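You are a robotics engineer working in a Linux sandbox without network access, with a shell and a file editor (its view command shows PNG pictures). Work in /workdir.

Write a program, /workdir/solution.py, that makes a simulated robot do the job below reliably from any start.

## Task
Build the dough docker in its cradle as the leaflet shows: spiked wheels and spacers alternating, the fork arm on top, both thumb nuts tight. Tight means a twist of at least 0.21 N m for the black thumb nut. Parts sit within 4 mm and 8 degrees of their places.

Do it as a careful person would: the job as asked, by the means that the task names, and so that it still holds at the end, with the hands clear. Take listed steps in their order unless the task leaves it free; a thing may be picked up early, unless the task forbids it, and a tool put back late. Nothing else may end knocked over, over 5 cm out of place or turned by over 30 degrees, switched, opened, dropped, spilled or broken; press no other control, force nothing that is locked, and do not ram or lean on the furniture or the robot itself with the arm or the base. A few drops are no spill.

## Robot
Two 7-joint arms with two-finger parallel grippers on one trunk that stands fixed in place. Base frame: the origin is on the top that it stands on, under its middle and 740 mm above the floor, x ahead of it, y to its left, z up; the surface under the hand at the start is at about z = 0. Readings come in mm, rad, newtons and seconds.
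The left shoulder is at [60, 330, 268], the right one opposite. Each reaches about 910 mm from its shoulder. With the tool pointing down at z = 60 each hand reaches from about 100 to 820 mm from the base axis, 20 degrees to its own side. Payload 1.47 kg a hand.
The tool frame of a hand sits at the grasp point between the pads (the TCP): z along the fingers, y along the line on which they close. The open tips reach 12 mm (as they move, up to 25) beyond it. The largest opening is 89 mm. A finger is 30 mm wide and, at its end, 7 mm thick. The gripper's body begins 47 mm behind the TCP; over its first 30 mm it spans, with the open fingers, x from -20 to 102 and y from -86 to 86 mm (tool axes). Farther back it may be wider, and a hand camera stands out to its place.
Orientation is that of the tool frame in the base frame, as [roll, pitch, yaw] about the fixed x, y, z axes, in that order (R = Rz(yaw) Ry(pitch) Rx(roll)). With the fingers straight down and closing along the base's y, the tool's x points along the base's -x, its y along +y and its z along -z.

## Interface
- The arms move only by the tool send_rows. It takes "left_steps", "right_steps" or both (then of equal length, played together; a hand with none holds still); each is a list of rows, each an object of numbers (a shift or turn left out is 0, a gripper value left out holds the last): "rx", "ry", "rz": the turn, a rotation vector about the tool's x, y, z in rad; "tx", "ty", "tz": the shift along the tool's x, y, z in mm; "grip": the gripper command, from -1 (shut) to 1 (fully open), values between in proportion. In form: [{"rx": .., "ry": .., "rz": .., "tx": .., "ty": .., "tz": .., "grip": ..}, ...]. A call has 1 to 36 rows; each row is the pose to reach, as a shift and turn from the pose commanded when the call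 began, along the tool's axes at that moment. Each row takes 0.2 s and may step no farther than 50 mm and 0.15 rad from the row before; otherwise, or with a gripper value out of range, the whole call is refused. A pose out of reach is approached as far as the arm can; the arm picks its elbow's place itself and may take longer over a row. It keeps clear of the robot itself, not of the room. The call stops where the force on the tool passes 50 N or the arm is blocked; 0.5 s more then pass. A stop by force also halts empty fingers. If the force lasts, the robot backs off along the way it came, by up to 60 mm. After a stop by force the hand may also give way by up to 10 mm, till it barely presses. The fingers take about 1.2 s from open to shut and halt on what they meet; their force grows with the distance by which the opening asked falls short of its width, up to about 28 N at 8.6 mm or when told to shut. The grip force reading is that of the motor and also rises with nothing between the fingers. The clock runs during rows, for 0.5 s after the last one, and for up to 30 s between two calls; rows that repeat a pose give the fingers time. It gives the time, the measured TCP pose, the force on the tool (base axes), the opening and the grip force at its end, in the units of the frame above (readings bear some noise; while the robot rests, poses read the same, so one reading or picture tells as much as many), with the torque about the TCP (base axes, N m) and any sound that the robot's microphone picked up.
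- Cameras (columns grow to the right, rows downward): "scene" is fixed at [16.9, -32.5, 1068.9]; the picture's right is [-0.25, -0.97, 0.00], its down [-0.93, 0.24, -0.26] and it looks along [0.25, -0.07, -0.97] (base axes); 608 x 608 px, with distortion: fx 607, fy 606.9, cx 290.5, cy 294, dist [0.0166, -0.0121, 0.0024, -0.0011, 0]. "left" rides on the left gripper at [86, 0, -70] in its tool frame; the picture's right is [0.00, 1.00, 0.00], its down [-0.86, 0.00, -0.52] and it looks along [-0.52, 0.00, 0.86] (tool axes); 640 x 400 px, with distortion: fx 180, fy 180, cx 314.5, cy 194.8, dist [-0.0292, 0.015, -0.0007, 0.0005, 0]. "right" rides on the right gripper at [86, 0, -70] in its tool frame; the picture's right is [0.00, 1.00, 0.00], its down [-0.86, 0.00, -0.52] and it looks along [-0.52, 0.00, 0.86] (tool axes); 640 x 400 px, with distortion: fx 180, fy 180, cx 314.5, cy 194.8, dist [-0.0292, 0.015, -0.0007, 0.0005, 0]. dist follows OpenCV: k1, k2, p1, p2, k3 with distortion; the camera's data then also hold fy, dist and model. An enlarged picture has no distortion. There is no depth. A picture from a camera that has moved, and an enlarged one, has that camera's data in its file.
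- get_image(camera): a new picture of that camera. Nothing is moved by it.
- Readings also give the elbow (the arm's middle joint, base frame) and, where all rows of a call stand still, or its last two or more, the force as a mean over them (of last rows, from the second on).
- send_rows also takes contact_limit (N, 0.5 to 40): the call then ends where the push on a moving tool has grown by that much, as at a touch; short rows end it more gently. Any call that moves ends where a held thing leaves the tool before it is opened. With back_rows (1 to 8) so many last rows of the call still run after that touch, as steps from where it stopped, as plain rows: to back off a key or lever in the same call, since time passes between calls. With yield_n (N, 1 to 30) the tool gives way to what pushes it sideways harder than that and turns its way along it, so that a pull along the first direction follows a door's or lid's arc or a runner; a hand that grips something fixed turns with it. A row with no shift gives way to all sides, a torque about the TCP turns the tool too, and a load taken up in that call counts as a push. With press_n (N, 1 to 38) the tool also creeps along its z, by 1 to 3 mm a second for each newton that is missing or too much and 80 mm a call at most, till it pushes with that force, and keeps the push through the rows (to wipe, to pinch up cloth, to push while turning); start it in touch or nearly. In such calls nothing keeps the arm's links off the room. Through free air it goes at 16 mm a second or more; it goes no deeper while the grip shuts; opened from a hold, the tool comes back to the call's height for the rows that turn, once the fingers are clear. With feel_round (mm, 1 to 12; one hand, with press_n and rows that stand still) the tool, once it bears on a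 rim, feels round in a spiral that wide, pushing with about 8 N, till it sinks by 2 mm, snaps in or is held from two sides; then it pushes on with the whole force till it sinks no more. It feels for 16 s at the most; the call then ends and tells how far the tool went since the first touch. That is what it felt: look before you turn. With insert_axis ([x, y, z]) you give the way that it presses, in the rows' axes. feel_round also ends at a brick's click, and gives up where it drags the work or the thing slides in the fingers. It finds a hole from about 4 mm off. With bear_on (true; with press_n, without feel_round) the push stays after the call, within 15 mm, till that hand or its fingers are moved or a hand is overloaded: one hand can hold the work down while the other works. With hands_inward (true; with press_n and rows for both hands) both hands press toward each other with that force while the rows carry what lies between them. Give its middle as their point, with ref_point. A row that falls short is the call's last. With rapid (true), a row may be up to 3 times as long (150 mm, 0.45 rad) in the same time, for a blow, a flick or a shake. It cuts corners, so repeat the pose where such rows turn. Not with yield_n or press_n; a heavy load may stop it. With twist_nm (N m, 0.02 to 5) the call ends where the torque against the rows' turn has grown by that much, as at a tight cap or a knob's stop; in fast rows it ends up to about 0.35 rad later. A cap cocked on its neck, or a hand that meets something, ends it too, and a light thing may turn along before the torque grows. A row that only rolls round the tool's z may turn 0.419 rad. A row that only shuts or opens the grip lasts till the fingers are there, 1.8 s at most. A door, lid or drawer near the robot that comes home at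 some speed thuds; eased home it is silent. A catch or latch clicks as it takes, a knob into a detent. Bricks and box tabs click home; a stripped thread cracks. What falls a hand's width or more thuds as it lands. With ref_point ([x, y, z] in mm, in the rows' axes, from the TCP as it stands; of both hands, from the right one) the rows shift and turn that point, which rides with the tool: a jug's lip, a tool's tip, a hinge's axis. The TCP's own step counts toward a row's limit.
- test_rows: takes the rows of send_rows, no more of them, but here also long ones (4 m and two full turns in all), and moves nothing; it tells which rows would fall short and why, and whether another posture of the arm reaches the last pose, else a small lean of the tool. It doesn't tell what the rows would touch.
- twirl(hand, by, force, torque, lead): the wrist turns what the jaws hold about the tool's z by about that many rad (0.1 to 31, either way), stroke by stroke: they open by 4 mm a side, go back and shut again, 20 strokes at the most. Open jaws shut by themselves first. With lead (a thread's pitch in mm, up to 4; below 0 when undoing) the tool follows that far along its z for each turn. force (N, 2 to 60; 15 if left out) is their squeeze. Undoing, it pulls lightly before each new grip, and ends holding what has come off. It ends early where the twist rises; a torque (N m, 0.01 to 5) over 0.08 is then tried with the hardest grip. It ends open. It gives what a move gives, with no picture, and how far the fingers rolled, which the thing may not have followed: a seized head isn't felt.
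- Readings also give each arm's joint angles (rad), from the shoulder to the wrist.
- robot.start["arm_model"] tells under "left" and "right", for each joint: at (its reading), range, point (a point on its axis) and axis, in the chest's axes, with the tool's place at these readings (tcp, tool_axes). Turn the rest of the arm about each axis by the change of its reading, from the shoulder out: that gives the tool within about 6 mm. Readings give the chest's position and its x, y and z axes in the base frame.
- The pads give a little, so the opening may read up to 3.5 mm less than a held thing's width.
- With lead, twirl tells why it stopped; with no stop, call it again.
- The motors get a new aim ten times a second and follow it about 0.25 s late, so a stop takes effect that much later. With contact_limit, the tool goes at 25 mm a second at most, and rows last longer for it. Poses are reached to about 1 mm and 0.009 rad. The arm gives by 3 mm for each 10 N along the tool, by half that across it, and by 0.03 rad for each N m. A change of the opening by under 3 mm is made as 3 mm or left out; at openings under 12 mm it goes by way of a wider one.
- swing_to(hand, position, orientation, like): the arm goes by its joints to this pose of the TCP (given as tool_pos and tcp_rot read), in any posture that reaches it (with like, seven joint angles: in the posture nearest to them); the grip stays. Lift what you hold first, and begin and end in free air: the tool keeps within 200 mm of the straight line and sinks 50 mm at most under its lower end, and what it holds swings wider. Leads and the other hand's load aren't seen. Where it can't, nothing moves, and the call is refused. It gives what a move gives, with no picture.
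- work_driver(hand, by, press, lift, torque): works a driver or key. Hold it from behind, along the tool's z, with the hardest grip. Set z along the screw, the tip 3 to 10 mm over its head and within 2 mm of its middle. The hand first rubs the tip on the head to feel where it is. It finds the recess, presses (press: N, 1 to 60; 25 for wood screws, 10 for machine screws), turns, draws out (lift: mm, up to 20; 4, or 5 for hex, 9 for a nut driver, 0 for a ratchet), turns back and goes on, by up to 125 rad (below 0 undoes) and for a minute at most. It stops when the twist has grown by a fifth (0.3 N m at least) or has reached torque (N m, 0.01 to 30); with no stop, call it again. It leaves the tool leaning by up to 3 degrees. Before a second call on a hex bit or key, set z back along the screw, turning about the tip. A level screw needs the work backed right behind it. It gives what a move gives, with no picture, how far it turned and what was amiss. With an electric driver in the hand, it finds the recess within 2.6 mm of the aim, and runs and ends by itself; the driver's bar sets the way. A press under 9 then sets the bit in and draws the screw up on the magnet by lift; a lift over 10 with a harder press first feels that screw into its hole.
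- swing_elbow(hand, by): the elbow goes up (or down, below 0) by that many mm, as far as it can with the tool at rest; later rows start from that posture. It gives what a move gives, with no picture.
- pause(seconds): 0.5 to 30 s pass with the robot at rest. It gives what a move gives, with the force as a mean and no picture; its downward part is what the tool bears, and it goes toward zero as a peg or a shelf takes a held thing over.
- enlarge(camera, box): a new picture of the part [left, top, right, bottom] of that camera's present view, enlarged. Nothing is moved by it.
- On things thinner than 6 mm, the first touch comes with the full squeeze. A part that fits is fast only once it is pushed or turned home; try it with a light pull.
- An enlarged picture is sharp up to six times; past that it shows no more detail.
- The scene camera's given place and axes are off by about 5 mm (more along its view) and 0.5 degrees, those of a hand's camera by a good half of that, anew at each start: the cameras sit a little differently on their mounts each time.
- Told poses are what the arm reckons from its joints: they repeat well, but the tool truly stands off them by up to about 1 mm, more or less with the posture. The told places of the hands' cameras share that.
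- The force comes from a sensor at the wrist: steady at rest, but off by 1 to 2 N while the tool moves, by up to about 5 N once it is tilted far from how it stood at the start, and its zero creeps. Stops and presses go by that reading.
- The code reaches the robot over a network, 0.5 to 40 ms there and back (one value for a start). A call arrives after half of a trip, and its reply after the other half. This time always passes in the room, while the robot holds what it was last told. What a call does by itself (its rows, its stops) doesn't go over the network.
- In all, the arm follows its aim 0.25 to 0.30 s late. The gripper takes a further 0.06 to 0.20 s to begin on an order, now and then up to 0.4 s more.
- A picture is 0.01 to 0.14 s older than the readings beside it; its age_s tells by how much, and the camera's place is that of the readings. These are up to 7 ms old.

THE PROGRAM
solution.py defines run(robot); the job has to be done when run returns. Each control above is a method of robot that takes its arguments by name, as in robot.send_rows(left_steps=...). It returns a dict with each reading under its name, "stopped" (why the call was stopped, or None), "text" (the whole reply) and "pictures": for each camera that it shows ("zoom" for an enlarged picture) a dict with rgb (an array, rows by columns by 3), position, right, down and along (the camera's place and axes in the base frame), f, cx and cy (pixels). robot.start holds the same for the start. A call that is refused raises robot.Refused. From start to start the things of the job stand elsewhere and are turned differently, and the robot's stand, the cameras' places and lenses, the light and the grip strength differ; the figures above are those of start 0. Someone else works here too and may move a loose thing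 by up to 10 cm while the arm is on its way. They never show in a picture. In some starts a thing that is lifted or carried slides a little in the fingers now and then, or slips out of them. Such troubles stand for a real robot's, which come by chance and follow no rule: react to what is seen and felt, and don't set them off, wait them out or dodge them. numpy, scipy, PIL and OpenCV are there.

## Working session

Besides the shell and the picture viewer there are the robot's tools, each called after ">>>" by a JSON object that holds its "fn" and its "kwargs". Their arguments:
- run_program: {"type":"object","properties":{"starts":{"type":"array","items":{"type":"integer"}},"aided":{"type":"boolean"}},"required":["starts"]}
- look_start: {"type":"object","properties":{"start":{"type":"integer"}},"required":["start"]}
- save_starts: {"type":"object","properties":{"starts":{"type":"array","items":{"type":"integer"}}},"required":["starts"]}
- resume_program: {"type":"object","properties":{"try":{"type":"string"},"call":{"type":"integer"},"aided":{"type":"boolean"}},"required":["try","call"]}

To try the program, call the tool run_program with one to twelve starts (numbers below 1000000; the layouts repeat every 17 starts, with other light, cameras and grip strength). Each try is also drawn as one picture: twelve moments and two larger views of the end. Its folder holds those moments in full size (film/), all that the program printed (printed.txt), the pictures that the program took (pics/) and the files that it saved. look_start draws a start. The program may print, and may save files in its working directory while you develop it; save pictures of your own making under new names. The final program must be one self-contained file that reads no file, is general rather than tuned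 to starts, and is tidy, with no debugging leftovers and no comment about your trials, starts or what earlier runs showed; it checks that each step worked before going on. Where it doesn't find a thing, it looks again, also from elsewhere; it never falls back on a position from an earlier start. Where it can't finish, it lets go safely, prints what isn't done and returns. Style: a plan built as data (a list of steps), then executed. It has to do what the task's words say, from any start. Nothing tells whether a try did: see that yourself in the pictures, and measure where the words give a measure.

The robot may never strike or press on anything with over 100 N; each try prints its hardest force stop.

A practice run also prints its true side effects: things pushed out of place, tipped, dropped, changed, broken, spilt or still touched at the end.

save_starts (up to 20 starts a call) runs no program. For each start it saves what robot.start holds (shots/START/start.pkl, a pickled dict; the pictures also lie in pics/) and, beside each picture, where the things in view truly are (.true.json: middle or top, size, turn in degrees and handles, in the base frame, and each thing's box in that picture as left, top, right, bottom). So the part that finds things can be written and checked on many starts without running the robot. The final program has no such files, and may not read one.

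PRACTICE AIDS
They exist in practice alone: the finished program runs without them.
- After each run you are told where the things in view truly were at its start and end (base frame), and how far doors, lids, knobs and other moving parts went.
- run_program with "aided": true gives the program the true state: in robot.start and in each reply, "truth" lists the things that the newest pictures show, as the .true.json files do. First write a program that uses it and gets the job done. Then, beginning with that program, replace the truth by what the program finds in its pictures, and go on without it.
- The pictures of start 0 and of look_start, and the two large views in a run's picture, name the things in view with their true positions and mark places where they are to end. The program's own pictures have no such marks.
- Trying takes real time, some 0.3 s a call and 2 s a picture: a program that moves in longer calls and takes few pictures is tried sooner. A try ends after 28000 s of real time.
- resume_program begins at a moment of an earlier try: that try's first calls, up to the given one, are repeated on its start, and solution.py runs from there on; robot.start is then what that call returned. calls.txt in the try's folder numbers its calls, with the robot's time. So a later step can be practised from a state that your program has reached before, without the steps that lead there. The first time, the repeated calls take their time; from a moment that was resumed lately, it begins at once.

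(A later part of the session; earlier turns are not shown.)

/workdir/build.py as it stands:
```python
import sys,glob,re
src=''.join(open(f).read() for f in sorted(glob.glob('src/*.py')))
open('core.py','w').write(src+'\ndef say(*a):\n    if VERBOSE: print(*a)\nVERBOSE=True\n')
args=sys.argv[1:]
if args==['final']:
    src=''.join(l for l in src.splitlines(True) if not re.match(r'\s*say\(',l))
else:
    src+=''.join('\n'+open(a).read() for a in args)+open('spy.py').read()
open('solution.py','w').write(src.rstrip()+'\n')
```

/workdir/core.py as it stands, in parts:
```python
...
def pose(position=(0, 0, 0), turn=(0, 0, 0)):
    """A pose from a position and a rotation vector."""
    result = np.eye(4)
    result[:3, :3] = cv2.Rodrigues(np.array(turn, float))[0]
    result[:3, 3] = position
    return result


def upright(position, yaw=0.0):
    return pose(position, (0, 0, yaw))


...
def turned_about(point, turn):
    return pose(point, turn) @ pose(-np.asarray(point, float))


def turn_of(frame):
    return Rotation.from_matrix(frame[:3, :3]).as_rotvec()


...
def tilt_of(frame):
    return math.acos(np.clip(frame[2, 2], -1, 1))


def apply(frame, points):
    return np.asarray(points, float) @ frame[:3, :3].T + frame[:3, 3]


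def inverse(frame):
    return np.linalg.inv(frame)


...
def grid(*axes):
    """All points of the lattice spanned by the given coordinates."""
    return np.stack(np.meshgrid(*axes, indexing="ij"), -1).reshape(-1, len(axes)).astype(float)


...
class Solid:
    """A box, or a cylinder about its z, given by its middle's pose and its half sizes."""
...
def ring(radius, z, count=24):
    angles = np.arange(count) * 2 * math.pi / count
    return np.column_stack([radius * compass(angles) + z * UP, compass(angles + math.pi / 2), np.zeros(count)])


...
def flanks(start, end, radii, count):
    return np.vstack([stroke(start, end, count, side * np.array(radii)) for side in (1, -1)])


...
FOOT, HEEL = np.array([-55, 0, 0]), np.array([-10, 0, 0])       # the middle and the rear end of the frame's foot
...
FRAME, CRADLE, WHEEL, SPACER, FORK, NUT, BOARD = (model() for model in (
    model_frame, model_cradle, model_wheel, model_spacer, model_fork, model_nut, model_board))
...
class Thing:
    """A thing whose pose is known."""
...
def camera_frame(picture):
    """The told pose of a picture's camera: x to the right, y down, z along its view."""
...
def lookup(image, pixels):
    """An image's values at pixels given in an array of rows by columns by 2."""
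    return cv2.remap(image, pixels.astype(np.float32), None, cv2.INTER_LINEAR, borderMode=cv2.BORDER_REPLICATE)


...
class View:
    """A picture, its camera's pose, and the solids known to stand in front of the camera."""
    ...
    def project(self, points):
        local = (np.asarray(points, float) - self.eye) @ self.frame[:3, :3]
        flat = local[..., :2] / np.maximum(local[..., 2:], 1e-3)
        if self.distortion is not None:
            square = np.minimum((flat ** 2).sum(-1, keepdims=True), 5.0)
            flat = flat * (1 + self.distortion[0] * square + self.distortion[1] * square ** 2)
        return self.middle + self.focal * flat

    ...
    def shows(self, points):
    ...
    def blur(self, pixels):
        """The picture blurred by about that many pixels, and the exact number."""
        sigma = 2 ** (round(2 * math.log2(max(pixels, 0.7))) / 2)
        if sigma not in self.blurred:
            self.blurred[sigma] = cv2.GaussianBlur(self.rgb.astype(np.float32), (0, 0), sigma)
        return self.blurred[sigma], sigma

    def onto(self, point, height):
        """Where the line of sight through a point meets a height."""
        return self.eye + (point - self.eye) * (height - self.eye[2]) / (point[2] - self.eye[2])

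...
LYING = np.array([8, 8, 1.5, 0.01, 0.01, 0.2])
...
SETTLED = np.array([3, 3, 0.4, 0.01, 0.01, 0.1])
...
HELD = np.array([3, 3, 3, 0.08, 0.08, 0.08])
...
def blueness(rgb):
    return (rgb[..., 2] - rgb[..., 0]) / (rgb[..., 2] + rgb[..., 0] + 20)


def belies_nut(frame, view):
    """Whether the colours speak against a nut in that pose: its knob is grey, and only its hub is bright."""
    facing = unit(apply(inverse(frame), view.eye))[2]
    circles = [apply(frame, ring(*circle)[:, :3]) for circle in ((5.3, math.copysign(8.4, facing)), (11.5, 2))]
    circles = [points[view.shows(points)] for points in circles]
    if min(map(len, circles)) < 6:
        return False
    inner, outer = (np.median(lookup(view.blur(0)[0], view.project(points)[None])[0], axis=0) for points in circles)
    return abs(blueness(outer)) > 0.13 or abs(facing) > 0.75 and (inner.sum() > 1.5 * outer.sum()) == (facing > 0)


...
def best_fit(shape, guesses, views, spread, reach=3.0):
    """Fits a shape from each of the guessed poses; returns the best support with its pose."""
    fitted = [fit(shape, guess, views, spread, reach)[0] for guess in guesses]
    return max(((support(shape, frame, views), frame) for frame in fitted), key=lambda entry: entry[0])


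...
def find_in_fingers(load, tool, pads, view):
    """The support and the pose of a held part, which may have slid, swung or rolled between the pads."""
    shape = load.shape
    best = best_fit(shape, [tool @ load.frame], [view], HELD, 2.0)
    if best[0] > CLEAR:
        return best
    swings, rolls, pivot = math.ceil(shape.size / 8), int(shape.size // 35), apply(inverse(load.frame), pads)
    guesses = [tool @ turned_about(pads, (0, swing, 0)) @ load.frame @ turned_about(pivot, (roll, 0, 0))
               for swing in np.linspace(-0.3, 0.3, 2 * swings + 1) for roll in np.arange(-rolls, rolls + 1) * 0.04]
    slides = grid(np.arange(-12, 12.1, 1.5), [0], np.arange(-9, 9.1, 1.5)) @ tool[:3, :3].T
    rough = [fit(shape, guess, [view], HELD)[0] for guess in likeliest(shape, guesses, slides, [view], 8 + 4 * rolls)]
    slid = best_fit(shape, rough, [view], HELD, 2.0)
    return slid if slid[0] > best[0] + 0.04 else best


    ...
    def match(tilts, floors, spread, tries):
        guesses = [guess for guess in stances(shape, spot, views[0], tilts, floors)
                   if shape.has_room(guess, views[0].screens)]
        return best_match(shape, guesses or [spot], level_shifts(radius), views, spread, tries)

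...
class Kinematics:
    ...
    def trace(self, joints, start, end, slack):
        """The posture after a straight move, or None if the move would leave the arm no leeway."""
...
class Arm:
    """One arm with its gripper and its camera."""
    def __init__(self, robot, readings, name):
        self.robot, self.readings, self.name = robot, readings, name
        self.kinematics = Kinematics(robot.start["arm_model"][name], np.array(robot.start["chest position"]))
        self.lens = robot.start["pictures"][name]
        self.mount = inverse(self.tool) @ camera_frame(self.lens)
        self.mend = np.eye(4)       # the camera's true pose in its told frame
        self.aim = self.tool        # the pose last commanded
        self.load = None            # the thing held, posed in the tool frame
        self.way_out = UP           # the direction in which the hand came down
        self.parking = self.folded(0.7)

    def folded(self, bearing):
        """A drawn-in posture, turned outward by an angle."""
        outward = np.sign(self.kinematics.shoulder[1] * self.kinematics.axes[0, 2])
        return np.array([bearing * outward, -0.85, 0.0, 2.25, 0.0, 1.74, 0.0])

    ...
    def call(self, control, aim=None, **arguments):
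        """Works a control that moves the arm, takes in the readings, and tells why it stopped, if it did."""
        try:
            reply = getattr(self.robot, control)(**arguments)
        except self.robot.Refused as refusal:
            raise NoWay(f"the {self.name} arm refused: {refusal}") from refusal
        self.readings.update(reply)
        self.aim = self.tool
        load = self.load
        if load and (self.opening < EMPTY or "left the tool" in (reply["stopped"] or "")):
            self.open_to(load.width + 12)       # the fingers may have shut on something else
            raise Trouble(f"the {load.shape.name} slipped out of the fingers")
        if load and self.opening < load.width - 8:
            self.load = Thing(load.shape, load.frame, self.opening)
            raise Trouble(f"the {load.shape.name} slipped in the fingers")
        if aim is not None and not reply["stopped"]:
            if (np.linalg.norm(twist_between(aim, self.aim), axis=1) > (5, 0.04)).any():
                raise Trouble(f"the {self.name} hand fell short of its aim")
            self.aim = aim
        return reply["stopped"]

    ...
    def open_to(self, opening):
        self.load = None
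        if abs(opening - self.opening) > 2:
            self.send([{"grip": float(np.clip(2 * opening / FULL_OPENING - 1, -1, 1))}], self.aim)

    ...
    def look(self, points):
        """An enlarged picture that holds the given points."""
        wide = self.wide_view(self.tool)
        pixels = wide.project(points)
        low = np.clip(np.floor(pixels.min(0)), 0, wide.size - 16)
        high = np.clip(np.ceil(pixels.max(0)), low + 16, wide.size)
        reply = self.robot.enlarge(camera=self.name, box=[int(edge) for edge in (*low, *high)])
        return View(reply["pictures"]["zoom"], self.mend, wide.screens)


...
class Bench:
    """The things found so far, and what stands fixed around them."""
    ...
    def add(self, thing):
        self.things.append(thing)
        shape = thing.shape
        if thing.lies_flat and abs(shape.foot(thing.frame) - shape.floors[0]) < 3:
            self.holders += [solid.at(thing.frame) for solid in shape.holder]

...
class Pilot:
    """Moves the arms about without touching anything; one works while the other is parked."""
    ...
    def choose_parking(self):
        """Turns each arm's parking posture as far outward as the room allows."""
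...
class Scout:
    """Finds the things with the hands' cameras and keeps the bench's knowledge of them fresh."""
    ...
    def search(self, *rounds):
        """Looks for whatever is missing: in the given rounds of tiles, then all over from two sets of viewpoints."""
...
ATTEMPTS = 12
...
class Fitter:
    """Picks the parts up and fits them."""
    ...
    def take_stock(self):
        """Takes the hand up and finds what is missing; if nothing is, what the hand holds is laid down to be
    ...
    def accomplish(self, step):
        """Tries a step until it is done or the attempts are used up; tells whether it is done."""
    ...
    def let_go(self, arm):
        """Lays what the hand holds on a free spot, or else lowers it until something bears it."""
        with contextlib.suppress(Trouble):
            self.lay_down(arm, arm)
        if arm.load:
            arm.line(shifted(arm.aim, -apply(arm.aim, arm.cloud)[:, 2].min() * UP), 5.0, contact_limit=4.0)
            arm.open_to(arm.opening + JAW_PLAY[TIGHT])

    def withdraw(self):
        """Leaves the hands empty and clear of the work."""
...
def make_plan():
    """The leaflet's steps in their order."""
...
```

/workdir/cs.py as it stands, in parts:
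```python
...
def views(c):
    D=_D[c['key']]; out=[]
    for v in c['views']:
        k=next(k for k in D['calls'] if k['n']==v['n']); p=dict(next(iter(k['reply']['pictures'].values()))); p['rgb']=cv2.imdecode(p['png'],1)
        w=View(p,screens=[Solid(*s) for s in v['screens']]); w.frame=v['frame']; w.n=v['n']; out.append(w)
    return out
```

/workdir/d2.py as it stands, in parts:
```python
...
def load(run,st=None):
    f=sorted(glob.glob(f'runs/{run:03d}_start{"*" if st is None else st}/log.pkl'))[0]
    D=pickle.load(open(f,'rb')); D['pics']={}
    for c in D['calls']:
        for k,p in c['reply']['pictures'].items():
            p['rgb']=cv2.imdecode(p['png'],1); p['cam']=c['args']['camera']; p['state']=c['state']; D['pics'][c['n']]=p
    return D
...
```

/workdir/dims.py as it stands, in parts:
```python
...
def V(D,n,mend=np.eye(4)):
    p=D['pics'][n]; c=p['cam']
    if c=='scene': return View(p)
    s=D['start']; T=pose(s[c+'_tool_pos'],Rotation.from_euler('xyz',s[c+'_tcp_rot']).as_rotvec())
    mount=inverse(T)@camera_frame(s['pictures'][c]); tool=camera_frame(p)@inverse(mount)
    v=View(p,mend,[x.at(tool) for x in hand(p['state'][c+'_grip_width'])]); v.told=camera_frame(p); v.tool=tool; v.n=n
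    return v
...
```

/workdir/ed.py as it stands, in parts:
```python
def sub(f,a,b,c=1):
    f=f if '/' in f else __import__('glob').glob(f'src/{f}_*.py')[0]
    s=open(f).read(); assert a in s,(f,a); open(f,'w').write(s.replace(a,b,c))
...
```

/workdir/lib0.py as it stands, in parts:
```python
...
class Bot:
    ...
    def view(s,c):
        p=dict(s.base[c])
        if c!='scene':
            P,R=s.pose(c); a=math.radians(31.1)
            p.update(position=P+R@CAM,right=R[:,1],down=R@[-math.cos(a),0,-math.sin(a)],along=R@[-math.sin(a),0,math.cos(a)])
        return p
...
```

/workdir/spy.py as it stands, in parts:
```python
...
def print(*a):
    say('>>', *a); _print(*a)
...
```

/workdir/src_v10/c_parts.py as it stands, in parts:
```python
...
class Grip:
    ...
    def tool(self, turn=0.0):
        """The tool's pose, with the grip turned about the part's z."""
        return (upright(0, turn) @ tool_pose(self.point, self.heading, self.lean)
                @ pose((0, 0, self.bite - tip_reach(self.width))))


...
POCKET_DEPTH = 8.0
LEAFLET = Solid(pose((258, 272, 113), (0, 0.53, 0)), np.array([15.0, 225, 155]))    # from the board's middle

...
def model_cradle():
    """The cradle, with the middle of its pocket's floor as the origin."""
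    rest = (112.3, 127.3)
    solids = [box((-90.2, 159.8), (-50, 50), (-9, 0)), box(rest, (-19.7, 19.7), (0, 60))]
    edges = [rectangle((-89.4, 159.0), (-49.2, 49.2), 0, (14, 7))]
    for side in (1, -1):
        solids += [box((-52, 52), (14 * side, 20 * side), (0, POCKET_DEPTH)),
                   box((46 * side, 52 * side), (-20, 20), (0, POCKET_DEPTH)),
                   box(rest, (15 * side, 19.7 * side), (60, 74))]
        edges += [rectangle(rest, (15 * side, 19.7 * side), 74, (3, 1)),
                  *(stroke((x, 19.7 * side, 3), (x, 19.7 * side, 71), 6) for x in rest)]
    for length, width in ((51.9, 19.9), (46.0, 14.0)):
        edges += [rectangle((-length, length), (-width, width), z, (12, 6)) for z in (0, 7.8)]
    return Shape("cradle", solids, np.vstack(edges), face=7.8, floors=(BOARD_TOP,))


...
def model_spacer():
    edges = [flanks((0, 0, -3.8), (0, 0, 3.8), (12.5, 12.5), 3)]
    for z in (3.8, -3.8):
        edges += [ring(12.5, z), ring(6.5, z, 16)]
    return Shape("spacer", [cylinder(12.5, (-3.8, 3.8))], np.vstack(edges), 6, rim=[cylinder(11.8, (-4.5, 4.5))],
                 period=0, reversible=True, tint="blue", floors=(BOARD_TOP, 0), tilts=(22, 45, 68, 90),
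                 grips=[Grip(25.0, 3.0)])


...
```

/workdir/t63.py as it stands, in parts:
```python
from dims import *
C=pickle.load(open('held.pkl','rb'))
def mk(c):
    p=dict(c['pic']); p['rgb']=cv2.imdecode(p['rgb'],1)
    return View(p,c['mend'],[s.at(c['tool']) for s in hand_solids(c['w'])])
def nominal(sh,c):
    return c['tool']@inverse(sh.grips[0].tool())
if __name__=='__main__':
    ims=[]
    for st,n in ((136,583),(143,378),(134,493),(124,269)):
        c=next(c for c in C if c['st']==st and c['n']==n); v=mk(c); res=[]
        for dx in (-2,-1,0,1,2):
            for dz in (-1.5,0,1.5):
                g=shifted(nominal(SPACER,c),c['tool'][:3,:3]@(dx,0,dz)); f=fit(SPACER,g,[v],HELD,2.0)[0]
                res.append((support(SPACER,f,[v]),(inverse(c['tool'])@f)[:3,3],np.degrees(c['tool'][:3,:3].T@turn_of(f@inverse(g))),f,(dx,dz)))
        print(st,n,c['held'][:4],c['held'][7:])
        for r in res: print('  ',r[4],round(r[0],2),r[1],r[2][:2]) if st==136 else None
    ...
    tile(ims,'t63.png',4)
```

View /workdir/t63.png

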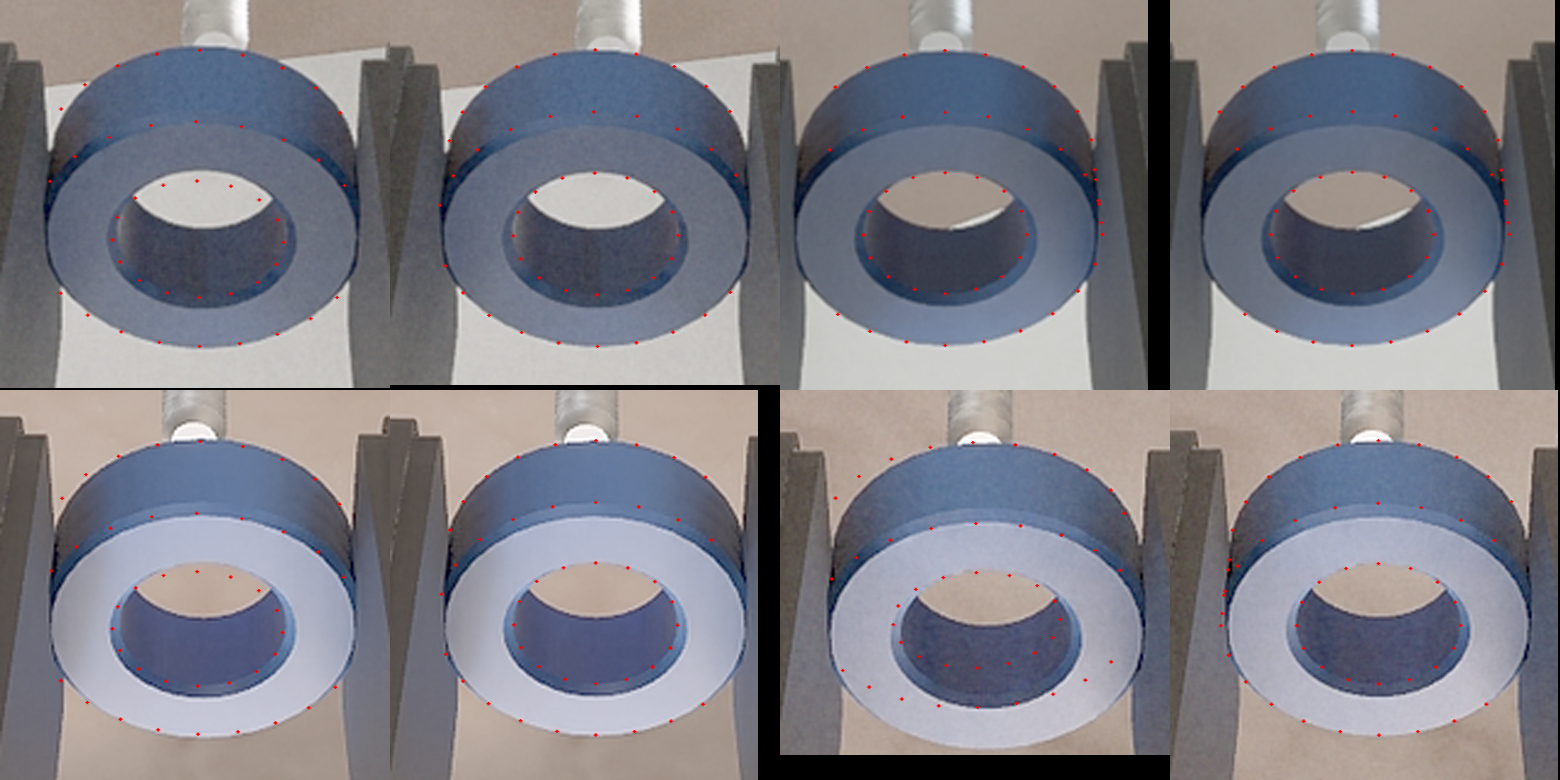

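```bash
cd /workdir && cat > t64.py <<'EOF'
from t63 import *
import time,copy as cp
SH={'spacer':SPACER,'spiked':WHEEL,'thumb':NUT,'fork':FORK}
S2=cp.copy(SPACER); S2.edges=np.vstack([SPACER.edges]+[e for z in (4.5,-4.5) for e in (ring(11.8,z),ring(7.2,z,16))])
def start(c,sh):
    f=nominal(sh,c); t=inverse(c['tool'])@f; h=c['held']; t[:3,3]=np.array(h[1:4])-h[4:7]; return c['tool']@t
def multi(sh,g,c,v,opts):
    return best_fit(sh,[c['tool']@pose((dx,0,dz))@turned_about((inverse(c['tool'])@g)[:3,3],(0,p,0))@inverse(c['tool'])@g for dx,dz,p in opts],[v],HELD,2.0)
rows=[]
for c in C:
    if c['kind']!='spacer' or c['k']: continue
    v=mk(c); g=start(c,SPACER); r=[]
    for sh,opts in ((SPACER,[(0,0,0)]),(SPACER,[(0,0,0),(-1,1,0),(1,1,0),(-1,-1,0),(1,-1,0)]),(S2,[(0,0,0)]),(S2,[(0,0,0),(-1,1,0),(1,1,0),(-1,-1,0),(1,-1,0)])):
        s,f=multi(sh,g,c,v,opts); r.append([s,*(inverse(c['tool'])@f)[:3,3],*np.degrees(c['tool'][:3,:3].T@turn_of(f@inverse(g)))[:2]])
    rows.append(r); c['alt']=r
R=np.array(rows); print(R.shape)
for i,name in enumerate(('base','multi','chamfer','chamfer multi')):
    print(name,'mean',R[:,i].mean(0),'std',R[:,i].std(0),'tilted',(np.abs(R[:,i,5])>1.5).sum())
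for c in C:
    if 'alt' in c and max(abs(a[5]) for a in c['alt'])>1.5: print(c['st'],c['n'],c.get('ok'),c['held'][0],c['held'][8],*[np.array(a)[[0,1,3,5]] for a in c['alt']])
for kind in SH:
    A=np.array([[*c['at'],c['ok']] for c in C if c['kind']==kind and 'ok' in c and (kind!='spacer' or not any(abs(d['held'][8])>1.5 for d in c['group']))])
    print(kind,len(A),'miss',(A[:,2]==0).sum())
    for lo in np.arange(-1.6,1.3,.4):
        m=(A[:,0]>=lo)&(A[:,0]<lo+.4); print('  x %.1f: %d/%d'%(lo,(A[m,2]==0).sum(),m.sum()),end='')
    print()
    for lo in np.arange(-1.6,1.3,.4):
        m=(A[:,1]>=lo)&(A[:,1]<lo+.4); print('  y %.1f: %d/%d'%(lo,(A[m,2]==0).sum(),m.sum()),end='')
    print()
EOF
OMP_NUM_THREADS=1 python3 t64.py
```

```text
(145, 4, 6)
base mean [ 0.85 -0.04  0.23 21.99  0.08  0.23] std [0.07 0.88 0.62 0.97 1.14 1.4 ] tilted 22
multi mean [ 0.87 -0.31  0.22 22.26  0.01 -0.29] std [0.04 0.73 0.56 0.76 0.4  0.63] tilted 2
chamfer mean [ 0.88  0.2   0.22 21.78 -0.02  0.18] std [0.05 0.69 0.58 0.68 0.25 0.3 ] tilted 1
chamfer multi mean [ 0.89  0.14  0.23 21.8  -0.    0.15] std [0.02 0.72 0.57 0.68 0.22 0.21] tilted 0
122 239 True 0.73 0.43 [ 0.74  0.83 19.85  3.68] [ 0.77 -1.07 22.13 -0.48] [ 0.84 -0.24 21.25  0.25] [ 0.84 -0.25 21.26  0.25]
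123 256 True 0.8 -0.52 [ 0.74  0.96 20.57  2.68] [ 0.78 -0.38 22.09 -0.2 ] [ 0.86  0.07 21.65  0.21] [ 0.86  0.07 21.65  0.21]
123 411 True 0.8 -0.48 [ 0.72  1.42 20.35  3.34] [ 0.79 -0.16 22.14 -0.45] [ 0.86  0.4  21.57  0.26] [ 0.86  0.4  21.57  0.24]
123 553 True 0.77 -0.23 [ 0.72  1.09 20.31  3.31] [ 0.79 -0.37 21.99 -0.25] [ 0.86  0.27 21.34  0.57] [ 0.86  0.27 21.34  0.57]
124 175 True 0.77 2.94 [ 0.75  0.91 20.46  3.25] [ 0.89 -0.64 22.21 -0.35] [ 0.91 -0.23 21.83  0.06] [ 0.91 -0.25 21.84  0.04]
124 222 True 0.77 2.84 [ 0.74  1.19 19.56  4.29] [ 0.88 -0.47 21.56 -0.28] [ 0.91 -0.12 21.23  0.17] [ 0.91 -0.11 21.22  0.19]
124 269 False 0.75 4.41 [ 0.77  1.19 20.09  3.92] [ 0.89 -0.91 22.48 -0.3 ] [ 0.92 -0.46 22.05  0.16] [ 0.92 -0.58 22.16  0.04]
124 377 False 0.8 2.94 [ 0.76  1.62 19.01  4.09] [ 0.87 -0.46 21.4  -0.26] [ 0.91 -0.09 21.06  0.17] [ 0.91 -0.17 21.14  0.1 ]
124 448 False 0.76 3.67 [ 0.75  1.77 19.69  4.18] [ 0.9  -0.09 21.88 -0.1 ] [ 0.93  0.41 21.37  0.39] [ 0.93  0.41 21.38  0.39]
132 186 False 0.75 3.75 [ 0.78  0.19 20.69  3.57] [ 0.78  0.32 20.57  3.67] [ 0.89 -1.08 22.22  0.05] [ 0.89 -1.18 22.33 -0.05]
132 361 True 0.88 -0.56 [ 0.44  2.18 21.37 -5.03] [ 0.89 -2.   20.28 -0.7 ] [ 0.33 -0.77 23.72 -2.46] [ 0.9  -1.57 19.87 -0.24]
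132 428 False 0.75 3.21 [ 0.78  1.01 20.53  3.85] [ 0.88 -1.24 23.09 -0.57] [ 0.88 -0.68 22.53 -0.15] [ 0.88 -0.79 22.64 -0.24]
132 507 True 0.84 -0.43 [ 0.74  1.15 19.68  4.6 ] [ 0.76  2.21 18.56  5.3 ] [ 0.87 -0.76 21.96  0.27] [ 0.87 -0.76 21.96  0.27]
134 404 False 0.78 4.25 [ 0.79  0.06 21.21  2.01] [ 0.87 -1.2  22.61 -0.28] [ 0.9  -0.8  22.23  0.15] [ 0.91 -0.91 22.33  0.06]
134 493 False 0.78 2.89 [ 0.79  0.19 20.93  2.1 ] [ 0.81 -0.48 21.65  1.45] [ 0.91 -0.51 21.79  0.15] [ 0.91 -0.51 21.79  0.13]
146 262 True 0.75 3.58 [ 0.76  1.98 20.71  2.94] [ 0.9   0.86 22.19 -0.54] [ 0.93  1.38 21.63 -0.05] [ 0.93  1.3  21.71 -0.12]
146 363 True 0.81 2.58 [ 0.79  1.64 20.41  2.79] [ 0.88  0.81 21.52 -0.34] [ 0.92  1.4  20.89  0.18] [ 0.92  1.29 21.    0.08]
146 458 True 0.88 -0.57 [ 0.77  2.74 19.33  3.05] [ 0.87  1.52 20.89 -0.57] [ 0.91  2.05 20.32 -0.1 ] [ 0.91  2.06 20.31 -0.08]
147 245 True 0.82 -0.26 [ 0.78  2.07 20.26  2.94] [ 0.83  0.98 21.62 -0.42] [ 0.86  1.43 21.17  0.04] [ 0.86  1.36 21.23 -0.01]
147 292 False 0.78 3.52 [ 0.75  2.39 20.65  4.04] [ 0.84  0.4  23.15 -0.55] [ 0.85  1.09 22.43  0.17] [ 0.85  1.1  22.42  0.19]
147 503 True 0.75 2.51 [ 0.78  2.12 20.18  3.05] [ 0.86  0.6  22.03 -0.75] [ 0.88  1.12 21.52 -0.13] [ 0.88  1.1  21.53 -0.17]
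150 233 True 0.88 -0.5 [ 0.77  0.33 21.55  2.05] [ 0.89 -0.75 22.91 -0.77] [ 0.89 -0.17 22.29 -0.25] [ 0.9  -0.19 22.31 -0.23]
spacer 132 miss 18
  x -1.6: 0/2  x -1.2: 0/5  x -0.8: 1/33  x -0.4: 2/49  x -0.0: 7/33  x 0.4: 6/8  x 0.8: 2/2  x 1.2: 0/0
  y -1.6: 0/0  y -1.2: 0/1  y -0.8: 1/10  y -0.4: 5/36  y -0.0: 7/60  y 0.4: 3/23  y 0.8: 2/2  y 1.2: 0/0
spiked 173 miss 6
  x -1.6: 0/0  x -1.2: 0/2  x -0.8: 1/28  x -0.4: 3/78  x -0.0: 1/54  x 0.4: 0/10  x 0.8: 1/1  x 1.2: 0/0
  y -1.6: 0/0  y -1.2: 0/1  y -0.8: 0/8  y -0.4: 0/59  y -0.0: 5/78  y 0.4: 1/27  y 0.8: 0/0  y 1.2: 0/0
thumb 53 miss 7
  x -1.6: 1/1  x -1.2: 0/0  x -0.8: 0/2  x -0.4: 2/19  x -0.0: 2/24  x 0.4: 0/5  x 0.8: 2/2  x 1.2: 0/0
  y -1.6: 0/0  y -1.2: 0/0  y -0.8: 0/3  y -0.4: 0/19  y -0.0: 2/21  y 0.4: 1/6  y 0.8: 2/2  y 1.2: 1/1
fork 25 miss 2
  x -1.6: 0/0  x -1.2: 0/0  x -0.8: 0/2  x -0.4: 0/7  x -0.0: 2/10  x 0.4: 0/6  x 0.8: 0/0  x 1.2: 0/0
  y -1.6: 0/0  y -1.2: 0/0  y -0.8: 1/1  y -0.4: 1/9  y -0.0: 0/9  y 0.4: 0/5  y 0.8: 0/1  y 1.2: 0/0
```

```bash
cd /workdir && cat > seen_cases.py <<'EOF'
# collect EXAMINE / follow / CHECK sightings of nuts and spacers -> seen.pkl
from dims import *
import sys
num=lambda s:[float(x) for x in re.findall(r'-?\d+\.?\d*(?:e-?\d+)?',s)]
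out=[]
for run in map(int,sys.argv[1:]):
  for f in sorted(glob.glob(f'runs/{run:03d}_*/trace.txt')):
    st=int(re.search(r'start(\d+)',f)[1]); D=load(run,st); mend={}; s=D['start']; ns=[]
    for l in open(f):
        if l.startswith('CALIBRATE'):
            v=num(l); mend[l.split()[1]]=pose(v[6:9],np.radians(v[9:12]))
        if l.startswith('LEVEL'):
            for c in mend:
                T=pose(s[c+'_tool_pos'],Rotation.from_euler('xyz',s[c+'_tcp_rot']).as_rotvec()); m=inverse(T)@camera_frame(s['pictures'][c])
                mend[c]=inverse(m)@pose((0,0,num(l)[0]))@m@mend[c]
        if l[0]=='#' and 'enlarge' in l: ns.append(int(l.split()[0][1:]))
        m=re.match(r'(EXAMINE|follow) (spacer|thumb)',l)
        if m:
            v=num(l); views=[]
            for n in ns[-2:] if m[1]=='EXAMINE' else ns[-1:]:
                p=D['pics'][n]; pic={q:p[q] for q in p if q not in('png','state')}; pic['rgb']=p['png']
                views.append(dict(pic=pic,mend=mend[p['cam']],tool=V(D,n).tool,w=p['state'][p['cam']+'_grip_width'],cam=p['cam'],n=n))
            out.append(dict(run=run,st=st,what=m[1],kind=m[2],v=v,views=views,start={c:s['pictures'][c]['rgb'] for c in('left','right')} if not out or out[-1]['st']!=st else None))
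pickle.dump(out,open('seen.pkl','wb')); print(len(out))
EOF
python3 seen_cases.py 36 38 41 && cat > t65.py <<'EOF'
from t63 import *
import copy as cp
S=pickle.load(open('seen.pkl','rb')); W={}; ims=[]
for c in S:
    if c['start']:
        for cam,im in c['start'].items(): W[c['st'],cam]=(np.median(im[372:395,250:390].reshape(-1,3),axis=0),np.median(im.reshape(-1,3),axis=0)); ims.append(im)
def col(v,f,r,z):
    P=apply(f,ring(r,z)[:,:3]); P=P[v.shows(P)]
    return np.median(lookup(v.blur(0)[0],v.project(P)[None])[0],axis=0) if len(P)>5 else None
T={}
for c in S:
    if c['v'][0]<.45 or (c['what']=='EXAMINE' and (c['v'][5]>3 or c['v'][0]<.6)): continue
    f=pose(c['v'][1:4])
    for w in c['views']:
        v=mk(w); k=col(v,f,*((11.5,2) if c['kind']=='thumb' else (9.5,4.5))); b=col(v,pose((*f[:2,3],14)),27,0)
        if k is not None: T.setdefault((c['st'],w['cam']),{}).setdefault(c['kind'],[]).append(blueness(k))
        if b is not None and f[2,3]>15: T[c['st'],w['cam']].setdefault('board',[]).append(blueness(b))
for c in C:
    if c['kind']=='thumb':
        v=mk(c); k=col(v,c['tool']@pose(c['held'][1:4])@np.diag([-1,1,-1,1]),11.5,2); T.setdefault((c['st'],c['pic']['cam']),{}).setdefault('held',[]).append(blueness(k))
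for key in sorted(T,key=lambda k:blueness(W[k][0])):
    print(key,'body %.2f all %.2f'%(blueness(W[key][0]),blueness(W[key][1])),*['%s %.2f..%.2f'%(k,min(T[key][k]),max(T[key][k])) for k in('thumb','held','spacer','board') if k in T[key]])
EOF
OMP_NUM_THREADS=1 python3 t65.py
```

```text
1392
(124, 'left') body -0.10 all -0.14 thumb -0.11..-0.05 held -0.14..-0.11 board -0.24..-0.18
(123, 'left') body -0.09 all -0.12 thumb -0.10..-0.09 held -0.10..-0.10 board -0.23..-0.20
(120, 'left') body -0.08 all -0.13 thumb -0.10..-0.08 board -0.20..-0.19
(137, 'left') body -0.08 all -0.13 thumb -0.07..-0.04 board -0.18..-0.05
(102, 'left') body -0.07 all -0.11 thumb -0.08..-0.04 board -0.23..-0.16
(137, 'right') body -0.07 all -0.13 thumb -0.13..-0.08 held -0.14..-0.11 spacer 0.16..0.38 board -0.26..-0.09
(124, 'right') body -0.07 all -0.12 spacer 0.12..0.37 board -0.19..-0.06
(152, 'left') body -0.06 all -0.12 thumb -0.09..-0.02 held -0.04..-0.04 board -0.18..-0.15
(119, 'left') body -0.06 all -0.10 thumb -0.07..-0.01 held -0.03..-0.03 board -0.21..-0.15
(126, 'right') body -0.06 all -0.12 thumb -0.07..-0.03 held -0.06..-0.06 spacer 0.19..0.37 board -0.20..-0.15
(134, 'left') body -0.05 all -0.11 thumb -0.08..-0.00 held -0.03..-0.03 board -0.17..-0.03
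(120, 'right') body -0.05 all -0.12 thumb -0.06..-0.05 held -0.07..-0.07 spacer 0.22..0.38 board -0.19..-0.06
(132, 'left') body -0.05 all -0.09 thumb -0.05..-0.00 held -0.03..-0.03 board -0.18..-0.14
(119, 'right') body -0.05 all -0.11 thumb -0.06..-0.01 held -0.03..-0.03 spacer 0.16..0.40 board -0.19..-0.13
(152, 'right') body -0.05 all -0.10 thumb -0.07..-0.02 held -0.07..-0.07 spacer 0.27..0.43 board -0.23..-0.14
(142, 'right') body -0.05 all -0.12 thumb -0.05..-0.02 held -0.05..-0.05 spacer 0.14..0.38 board -0.19..-0.13
(111, 'right') body -0.04 all -0.07 spacer 0.17..0.36 board -0.19..-0.13
(148, 'right') body -0.04 all -0.09 spacer 0.15..0.40 board -0.19..-0.13
(118, 'right') body -0.04 all -0.11 thumb -0.01..-0.01 spacer 0.30..0.43 board -0.23..-0.14
(136, 'left') body -0.04 all -0.08 thumb -0.05..-0.03 held -0.05..-0.05 board -0.18..-0.15
(102, 'right') body -0.04 all -0.11 thumb -0.05..-0.04 spacer 0.22..0.41 board -0.19..-0.14
(112, 'right') body -0.04 all -0.08 thumb -0.04..-0.03 spacer 0.24..0.42 board -0.19..-0.13
(103, 'left') body -0.04 all -0.08 thumb -0.03..-0.01 board -0.13..-0.13
(134, 'right') body -0.04 all -0.12 thumb -0.05..-0.03 held -0.06..-0.06 spacer 0.20..0.41 board -0.23..-0.14
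(148, 'left') body -0.04 all -0.07 thumb -0.03..-0.02 board -0.15..-0.13
(151, 'right') body -0.03 all -0.10 spacer 0.19..0.39 board -0.17..-0.14
(109, 'left') body -0.03 all -0.08 thumb -0.03..-0.03 board -0.17..-0.12
(112, 'left') body -0.03 all -0.06 thumb -0.03..-0.01 board -0.14..-0.12
(111, 'left') body -0.03 all -0.08 thumb -0.06..-0.03 board -0.16..-0.12
(126, 'left') body -0.03 all -0.11 thumb -0.06..-0.01 held -0.05..-0.05 board -0.18..-0.13
(117, 'right') body -0.02 all -0.10 spacer 0.20..0.41 board -0.19..-0.13
(123, 'right') body -0.02 all -0.08 thumb -0.04..-0.02 held -0.04..-0.04 spacer 0.19..0.41 board -0.19..-0.11
(150, 'left') body -0.02 all -0.06 thumb -0.03..-0.01 held -0.02..-0.02 board -0.16..-0.10
(122, 'right') body -0.02 all -0.05 thumb -0.03..0.00 held -0.04..-0.03 spacer 0.24..0.41 board -0.18..-0.12
(131, 'right') body -0.02 all -0.06 spacer 0.22..0.41 board -0.17..-0.10
(136, 'right') body -0.02 all -0.06 thumb -0.02..-0.01 held -0.02..-0.02 spacer 0.23..0.38 board -0.16..-0.09
(146, 'left') body -0.02 all -0.08 thumb -0.01..-0.00 held -0.03..-0.03 board -0.19..-0.14
(146, 'right') body -0.02 all -0.06 thumb -0.01..-0.01 held -0.01..-0.01 spacer 0.17..0.43 board -0.17..-0.10
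(108, 'right') body -0.02 all -0.07 thumb -0.04..0.00 spacer 0.23..0.39 board -0.16..-0.10
(150, 'right') body -0.01 all -0.03 spacer 0.23..0.44 board -0.17..-0.11
(127, 'right') body -0.01 all -0.06 spacer 0.19..0.41 board -0.17..-0.09
(103, 'right') body -0.01 all -0.06 thumb -0.03..0.02 spacer 0.22..0.47 board -0.15..0.00
(117, 'left') body -0.01 all -0.06 thumb -0.02..-0.00 board -0.13..-0.03
(127, 'left') body -0.01 all -0.04 thumb -0.01..0.05 held 0.01..0.02 board -0.18..0.01
(147, 'right') body -0.01 all -0.05 spacer 0.20..0.40 board -0.15..-0.10
(131, 'left') body -0.01 all -0.06 thumb -0.03..-0.00 held -0.03..-0.02 board -0.15..-0.12
(143, 'left') body -0.01 all -0.05 thumb -0.02..0.00 held -0.01..-0.01 board -0.13..-0.11
(116, 'left') body -0.01 all -0.06 thumb -0.01..0.02 board -0.18..-0.12
(116, 'right') body -0.01 all -0.03 spacer 0.16..0.45 board -0.16..-0.08
(138, 'left') body -0.01 all -0.05 thumb -0.01..0.00 held 0.00..0.00 board -0.15..-0.10
(104, 'left') body -0.00 all -0.05 thumb -0.01..0.04 board -0.18..-0.12
(135, 'right') body 0.00 all -0.05 thumb 0.01..0.02 held 0.01..0.01 spacer 0.19..0.43 board -0.14..-0.06
(135, 'left') body 0.00 all -0.04 thumb -0.01..0.01 held 0.00..0.00 board -0.14..-0.10
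(113, 'left') body 0.00 all -0.02 thumb 0.02..0.03 board -0.12..-0.07
(113, 'right') body 0.00 all -0.03 spacer 0.32..0.45 board -0.14..-0.09
(138, 'right') body 0.01 all -0.02 spacer 0.23..0.40 board -0.14..-0.08
(145, 'left') body 0.01 all -0.04 thumb -0.01..0.03 held 0.02..0.02 spacer 0.35..0.43 board -0.18..-0.09
(143, 'right') body 0.01 all -0.04 thumb -0.00..0.03 held -0.01..-0.01 spacer 0.25..0.45 board -0.17..-0.09
(132, 'right') body 0.01 all -0.07 thumb 0.01..0.05 held 0.00..0.00 spacer 0.31..0.47 board -0.12..-0.06
(145, 'right') body 0.01 all -0.06 spacer 0.32..0.44 board -0.14..-0.06
(109, 'right') body 0.01 all -0.04 thumb 0.01..0.02 spacer 0.18..0.45 board -0.14..-0.06
(147, 'left') body 0.01 all -0.04 thumb -0.01..0.02 held 0.00..0.01 board -0.11..-0.08
(125, 'right') body 0.02 all -0.02 thumb 0.01..0.04 held -0.00..0.01 spacer 0.28..0.43 board -0.13..-0.05
(151, 'left') body 0.02 all -0.02 thumb -0.01..0.03 held 0.01..0.01 board -0.10..0.01
(104, 'right') body 0.03 all -0.06 spacer 0.29..0.51 board -0.19..-0.07
(105, 'right') body 0.05 all -0.02 thumb 0.03..0.07 spacer 0.30..0.46 board -0.12..0.01
```

```bash
cd /workdir && cat > e_tmp.py <<'EOF'
from ed import *
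sub('c','LEAFLET = Solid(pose((258, 272, 113), (0, 0.53, 0)), np.array([15.0, 225, 155]))','LEAFLET = Solid(pose((256, 295, 115), (0, 0.52, 0)), np.array([8.0, 214, 154])) ')
sub('c','''    for z in (3.8, -3.8):
        edges += [ring(12.5, z), ring(6.5, z, 16)]
''','''    for side in (1, -1):
        edges += [ring(12.5, 3.8 * side), ring(11.8, 4.5 * side), ring(7.2, 4.5 * side, 16), ring(6.5, 3.8 * side, 16)]
''')
sub('d','''    def onto(self, point, height):''','''    def colour(self, points):
        return np.median(lookup(self.blur(0)[0], self.project(points)[None])[0], axis=0)

    def onto(self, point, height):''')
sub('e','''    inner, outer = (np.median(lookup(view.blur(0)[0], view.project(points)[None])[0], axis=0) for points in circles)
''','''    inner, outer = map(view.colour, circles)
''')
sub('e','''    best = best_fit(shape, [tool @ load.frame], [view], HELD, 2.0)
''','''    nudges = ((0, 0, 0), *grid((-1, 1), [0], (-1, 1)))
    best = best_fit(shape, [tool @ pose(nudge) @ load.frame for nudge in nudges], [view], HELD, 2.0)
''')
sub('f','''        self.parking = self.folded(0.7)
''','''        self.parking = self.folded(0.7)
        white = View(self.lens).colour(apply(self.tool, grid([24], np.arange(-24, 25, 3), [-54])))
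        self.balance = white.min() / white      # takes out the colour cast, going by the gripper's white body
''')
sub('f','''        reply = self.robot.enlarge(camera=self.name, box=[int(edge) for edge in (*low, *high)])
        return View(reply["pictures"]["zoom"], self.mend, wide.screens)
''','''        picture = self.robot.enlarge(camera=self.name, box=[int(edge) for edge in (*low, *high)])["pictures"]["zoom"]
        return View({**picture, "rgb": picture["rgb"] * self.balance}, self.mend, wide.screens)
''')
sub('f','''            self.open_to(load.width + 12)       # the fingers may have shut on something else
''','''            with contextlib.suppress(Trouble):
                self.open_to(load.width + 12)       # the fingers may have shut on something else
''')
EOF
python3 e_tmp.py && sed -i 's/154\])) *# from/154]))     # from/' src/c_parts.py && grep -n "^LEAFLET" src/c_parts.py && python3 build.py && cat > t66.py <<'EOF'
from t63 import *
import copy as cp
S=pickle.load(open('seen.pkl','rb'))
S1=cp.copy(SPACER); S1.edges=np.vstack([flanks((0, 0, -3.8), (0, 0, 3.8), (12.5, 12.5), 3)]+[e for z in (3.8,-3.8) for e in (ring(12.5,z),ring(6.5,z,16))])
for what in ('EXAMINE','follow'):
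    R=[]
    for c in S[::2]:
        if c['kind']!='spacer' or c['what']!=what or c['v'][0]<.45 or what=='EXAMINE' and c['v'][5]>3: continue
        vs=[mk(w) for w in c['views']]; g=pose(c['v'][1:4]); r=[]
        for sh in (S1,SPACER):
            s,f=best_fit(sh,[g],vs,LYING*(1,1,3,2,2,1) if what=='EXAMINE' else SETTLED); r.append([s,*(f[:3,3]-g[:3,3]),math.degrees(tilt_of(f)),f[2,3]])
        R.append(r)
    R=np.array(R); print(what,R.shape)
    for i in (0,1): print('  ',np.percentile(R[:,i,0],(1,5,50,95)),R[:,i,1:].mean(0),R[:,i,1:].std(0))
SH={'spiked':WHEEL,'thumb':NUT,'fork':FORK}
for kind,sh in SH.items():
    R=[]
    for c in C:
        if c['kind']!=kind or c['k'] or kind=='spiked' and c['n']%2: continue
        v=mk(c); t=inverse(sh.grips[0].tool()); h=c['held']; t[:3,3]=np.array(h[1:4])-h[4:7]; r=[]
        for nud in ([(0,0,0)],((0,0,0),*grid((-1,1),[0],(-1,1)))):
            s,f=best_fit(sh,[c['tool']@pose(n)@t for n in nud],[v],HELD,2.0); r.append([s,*(inverse(c['tool'])@f)[:3,3],*np.degrees(c['tool'][:3,:3].T@turn_of(f@inverse(c['tool']@t)))[:2]])
        R.append(r)
    R=np.array(R); print(kind,R.shape,'maxdiff',np.abs(R[:,0]-R[:,1]).max(0))
    for i in (0,1): print('  ',R[:,i].mean(0),R[:,i].std(0))
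for st in (137,124,105):
    D=load(41 if st==137 else 38 if st==124 else 36,st); r=NS(start=D['start'])
    print([Arm(r,dict(D['start']),n).balance for n in('left','right')])
EOF
OMP_NUM_THREADS=1 python3 t66.py
```

```text
62:LEAFLET = Solid(pose((256, 295, 115), (0, 0.52, 0)), np.array([8.0, 214, 154]))     # from the board's middle
EXAMINE (150, 2, 6)
   [0.76 0.82 0.93 0.96] [ 0.    0.01 -0.    0.4  18.23] [0.05 0.06 0.1  0.28 3.17]
   [0.73 0.78 0.91 0.94] [ 0.    0.01  0.05  0.29 18.29] [0.1  0.13 0.2  0.2  3.16]
follow (293, 2, 6)
   [0.47 0.94 0.96 0.97] [ 0.01  0.02  0.03  0.12 18.23] [0.18 0.18 0.17 0.08 2.59]
   [0.41 0.9  0.94 0.96] [ 0.01  0.02  0.08  0.11 18.27] [0.2  0.19 0.15 0.09 2.59]
spiked (77, 2, 6) maxdiff [0.38 1.65 0.36 4.06 6.4  0.45]
   [ 0.77 -0.    0.21 16.64 -0.17 -0.07] [0.05 0.61 0.55 0.75 1.31 0.24]
   [ 0.77 -0.01  0.2  16.61 -0.09 -0.07] [0.03 0.57 0.56 0.8  1.52 0.24]
thumb (51, 2, 6) maxdiff [0.31 0.14 0.34 3.31 3.94 6.37]
   [ 0.83  0.55  0.32 20.19  0.07  0.53] [0.17 0.78 0.6  0.64 0.82 0.59]
   [ 0.83  0.55  0.33 20.25  0.13  0.4 ] [0.15 0.78 0.6  0.64 0.5  0.79]
fork (23, 2, 6) maxdiff [0.02 0.64 0.16 0.83 0.63 0.74]
   [ 0.85  0.53  0.22 22.41  0.2   0.1 ] [0.07 0.75 0.52 0.56 0.5  0.36]
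   [ 0.86  0.49  0.24 22.45  0.13  0.09] [0.06 0.65 0.51 0.76 0.47 0.43]
[array([0.85, 0.91, 1.  ], dtype=float32), array([0.87, 0.92, 1.  ], dtype=float32)]
[array([0.82, 0.91, 1.  ], dtype=float32), array([0.86, 0.93, 1.  ], dtype=float32)]
[array([0.99, 1.  , 0.96], dtype=float32), array([1.  , 0.99, 0.9 ], dtype=float32)]
```

```bash
cd /workdir && cat > fixture.py <<'EOF'
# python3 fixture.py RUN START CALL FRAME_YAW_DEG NSTEPS ['extra code'] -> e_res.py: dev run() that carries on from that call
import re,sys,math,numpy as np
run,st,call=map(int,sys.argv[1:4]); yaw=float(sys.argv[4]); steps=int(sys.argv[5]); extra=sys.argv[6] if len(sys.argv)>6 else 'pass'
num=lambda s:[float(x) for x in re.findall(r'-?\d+\.?\d*(?:e-?\d+)?',s)]
K={'spiked':'WHEEL','spacer':'SPACER','thumb':'NUT','fork':'FORK','frame':'FRAME'}
mend={};things=[];first=[];built=0;level=None
for l in open(f'runs/{run:03d}_start{st}/trace.txt'):
    if l.startswith(f'#{call+1} '): break
    v=num(l); w=l.split()
    if l.startswith('CALIBRATE'): mend[w[1]]=(v[6:9],v[9:12])
    if l.startswith('BOARD'): board=v
    if l.startswith('LEVEL'):
        level=v[0]
        for t in things: t[1][2]-=level
        first=list(things)
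    if l.startswith('EXAMINE') and v[0]>.58 and w[1] in K: things.append((K[w[1]],v[1:4],v[4]))
    if l.startswith('PICK'): things.remove(min((t for t in things if t[0]==K[w[2]]),key=lambda t:math.dist(t[1],v[:3])))
    if l.startswith('follow frame'): frame=v[1:4]
    if l.startswith('CHECK'): built+=1
open('e_res.py','w').write(f'''
def run(robot):
    readings = dict(robot.start)
    bench = Bench(robot.start, [Arm(robot, readings, name) for name in ("right", "left")])
    pilot = Pilot(bench); scout = Scout(robot, bench, pilot); fitter = Fitter(bench, pilot, scout)
    bench.board = upright({board[:3]}, math.radians({board[3]})); pilot.choose_parking(); scout.surveyed = True
    for arm in bench.arms:
        p, r = {mend}[arm.name]
        arm.mend = inverse(arm.mount) @ pose((0, 0, {level})) @ arm.mount @ pose(p, np.radians(r))
    for name, p, yaw in {first}: bench.add(Thing(globals()[name], upright(p, math.radians(yaw))))
    bench.things = [Thing(globals()[name], upright(p, math.radians(yaw))) for name, p, yaw in {things}]
    bench.things.append(Thing(FRAME, upright({frame}, math.radians({yaw})))); bench.built.append(Thing(CRADLE, pose(FOOT)))
    plan = make_plan()
    for step in plan[1:{built}]: bench.built.append(Thing(step.shape, step.seat))
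    {extra}
    global ATTEMPTS; ATTEMPTS = 4
    fitter.take_stock()
    for step in plan[{built}:{built+steps}]: print(step.words, fitter.accomplish(step))
    fitter.withdraw()
''')
print(built,things)
EOF
python3 fixture.py 41 148 323 177.2 1 'ws = bench.all_of(WHEEL); bench.holders += [s for w in ws for s in w.solids]; bench.things = [t for t in bench.things if t not in ws]; WHEEL.count -= len(ws)' && python3 build.py e_res.py
```

```text
7 [('WHEEL', [404.9, 107.94, 30.72231745827998], -0.0), ('WHEEL', [404.98, 196.04, 30.912317458279983], -0.0), ('SPACER', [214.05, -426.95, 18.752317458279983], -0.0), ('SPACER', [172.86, -379.02, 18.662317458279983], -0.0), ('SPACER', [193.06, -481.08, 18.38231745827998], -0.0), ('FORK', [361.0, -460.08, 28.13231745827998], 90.0), ('NUT', [162.89, 223.69, 22.692317458279984], 0.0), ('NUT', [213.95, 197.7, 23.13231745827998], -0.0), ('WHEEL', [315.5, 195.9, 31.772317458279982], -0.1)]
```

>>> {"fn": "resume_program", "kwargs": {"try": "041_start148", "call": 323}}

```text
start 148: the program ran to its end; ended at 913 s after 65 calls; force stops 0; side effects: none; picture: runs/042_start148/film.png
truly, at the start (base frame, mm): docker cradle middle [324.0, -185.0, 56.0], turned 177.0 degrees; docker frame middle [420.0, -465.0, 95.0], turned -90.0 degrees; spiked wheel middle [405.0, 20.0, 31.0], turned -90.0 degrees; spacer middle [388.0, -314.0, 19.0], turned -99.0 degrees; spiked wheel middle [405.0, 108.0, 31.0], turned -90.0 degrees; spacer middle [289.0, -426.0, 19.0], turned 47.0 degrees; spiked wheel middle [405.0, 196.0, 31.0], turned -90.0 degrees; spacer middle [309.0, -541.0, 19.0], turned 11.0 degrees; spiked wheel middle [315.0, 20.0, 31.0], turned -90.0 degrees; spacer middle [193.0, -481.0, 19.0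], turned -128.0 degrees; spiked wheel middle [315.0, 108.0, 31.0], turned -90.0 degrees; spacer middle [173.0, -379.0, 19.0], turned 54.0 degrees; spiked wheel middle [315.0, 196.0, 31.0], turned -90.0 degrees; spacer middle [214.0, -427.0, 19.0], turned -108.0 degrees; spiked wheel middle [225.0, 20.0, 31.0], turned -90.0 degrees; fork arm middle [361.0, -460.0, 29.0], turned -90.0 degrees
truly, at the end (base frame, mm): docker cradle middle [324.0, -185.0, 56.0], turned 177.0 degrees; docker frame middle [304.0, -184.0, 100.0], turned 177.0 degrees; spiked wheel middle [388.0, -189.0, 77.0], turned -2.0 degrees; spiked wheel middle [388.0, -188.0, 96.0], turned -1.0 degrees; spiked wheel middle [405.0, 196.0, 31.0], turned -90.0 degrees; spacer middle [388.0, -189.0, 86.0], turned 156.0 degrees; spiked wheel middle [388.0, -188.0, 39.0], turned -3.0 degrees; spacer middle [193.0, -481.0, 19.0], turned -128.0 degrees; spiked wheel middle [503.0, -117.0, 5.0], turned -144.0 degrees; spacer middle [173.0, -379.0, 19.0], turned 54.0 degrees; spiked wheel middle [315.0, 196.0, 31.0], turned -90.0 degrees; spacer middle [214.0, -427.0, 19.0], turned -108.0 degrees; spiked wheel middle [388.0, -189.0, 58.0], turned -32.0 degrees; fork arm middle [361.0, -460.0, 29.0], turned -90.0 degrees; black thumb nut middle [213.0, 198.0, 23.0], turned -173.0 degrees; black thumb nut middle [162.0, 224.0, 23.0], turned -130.0 degrees
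Trouble with the spiked wheel 4 on the axle: neither hand can get hold of the spiked wheel.
Trouble with the spiked wheel 4 on the axle: neither hand can get hold of the spiked wheel.
Trouble with the spiked wheel 4 on the axle: neither hand can get hold of the spiked wheel.
spiked wheel 4 on the axle True
```

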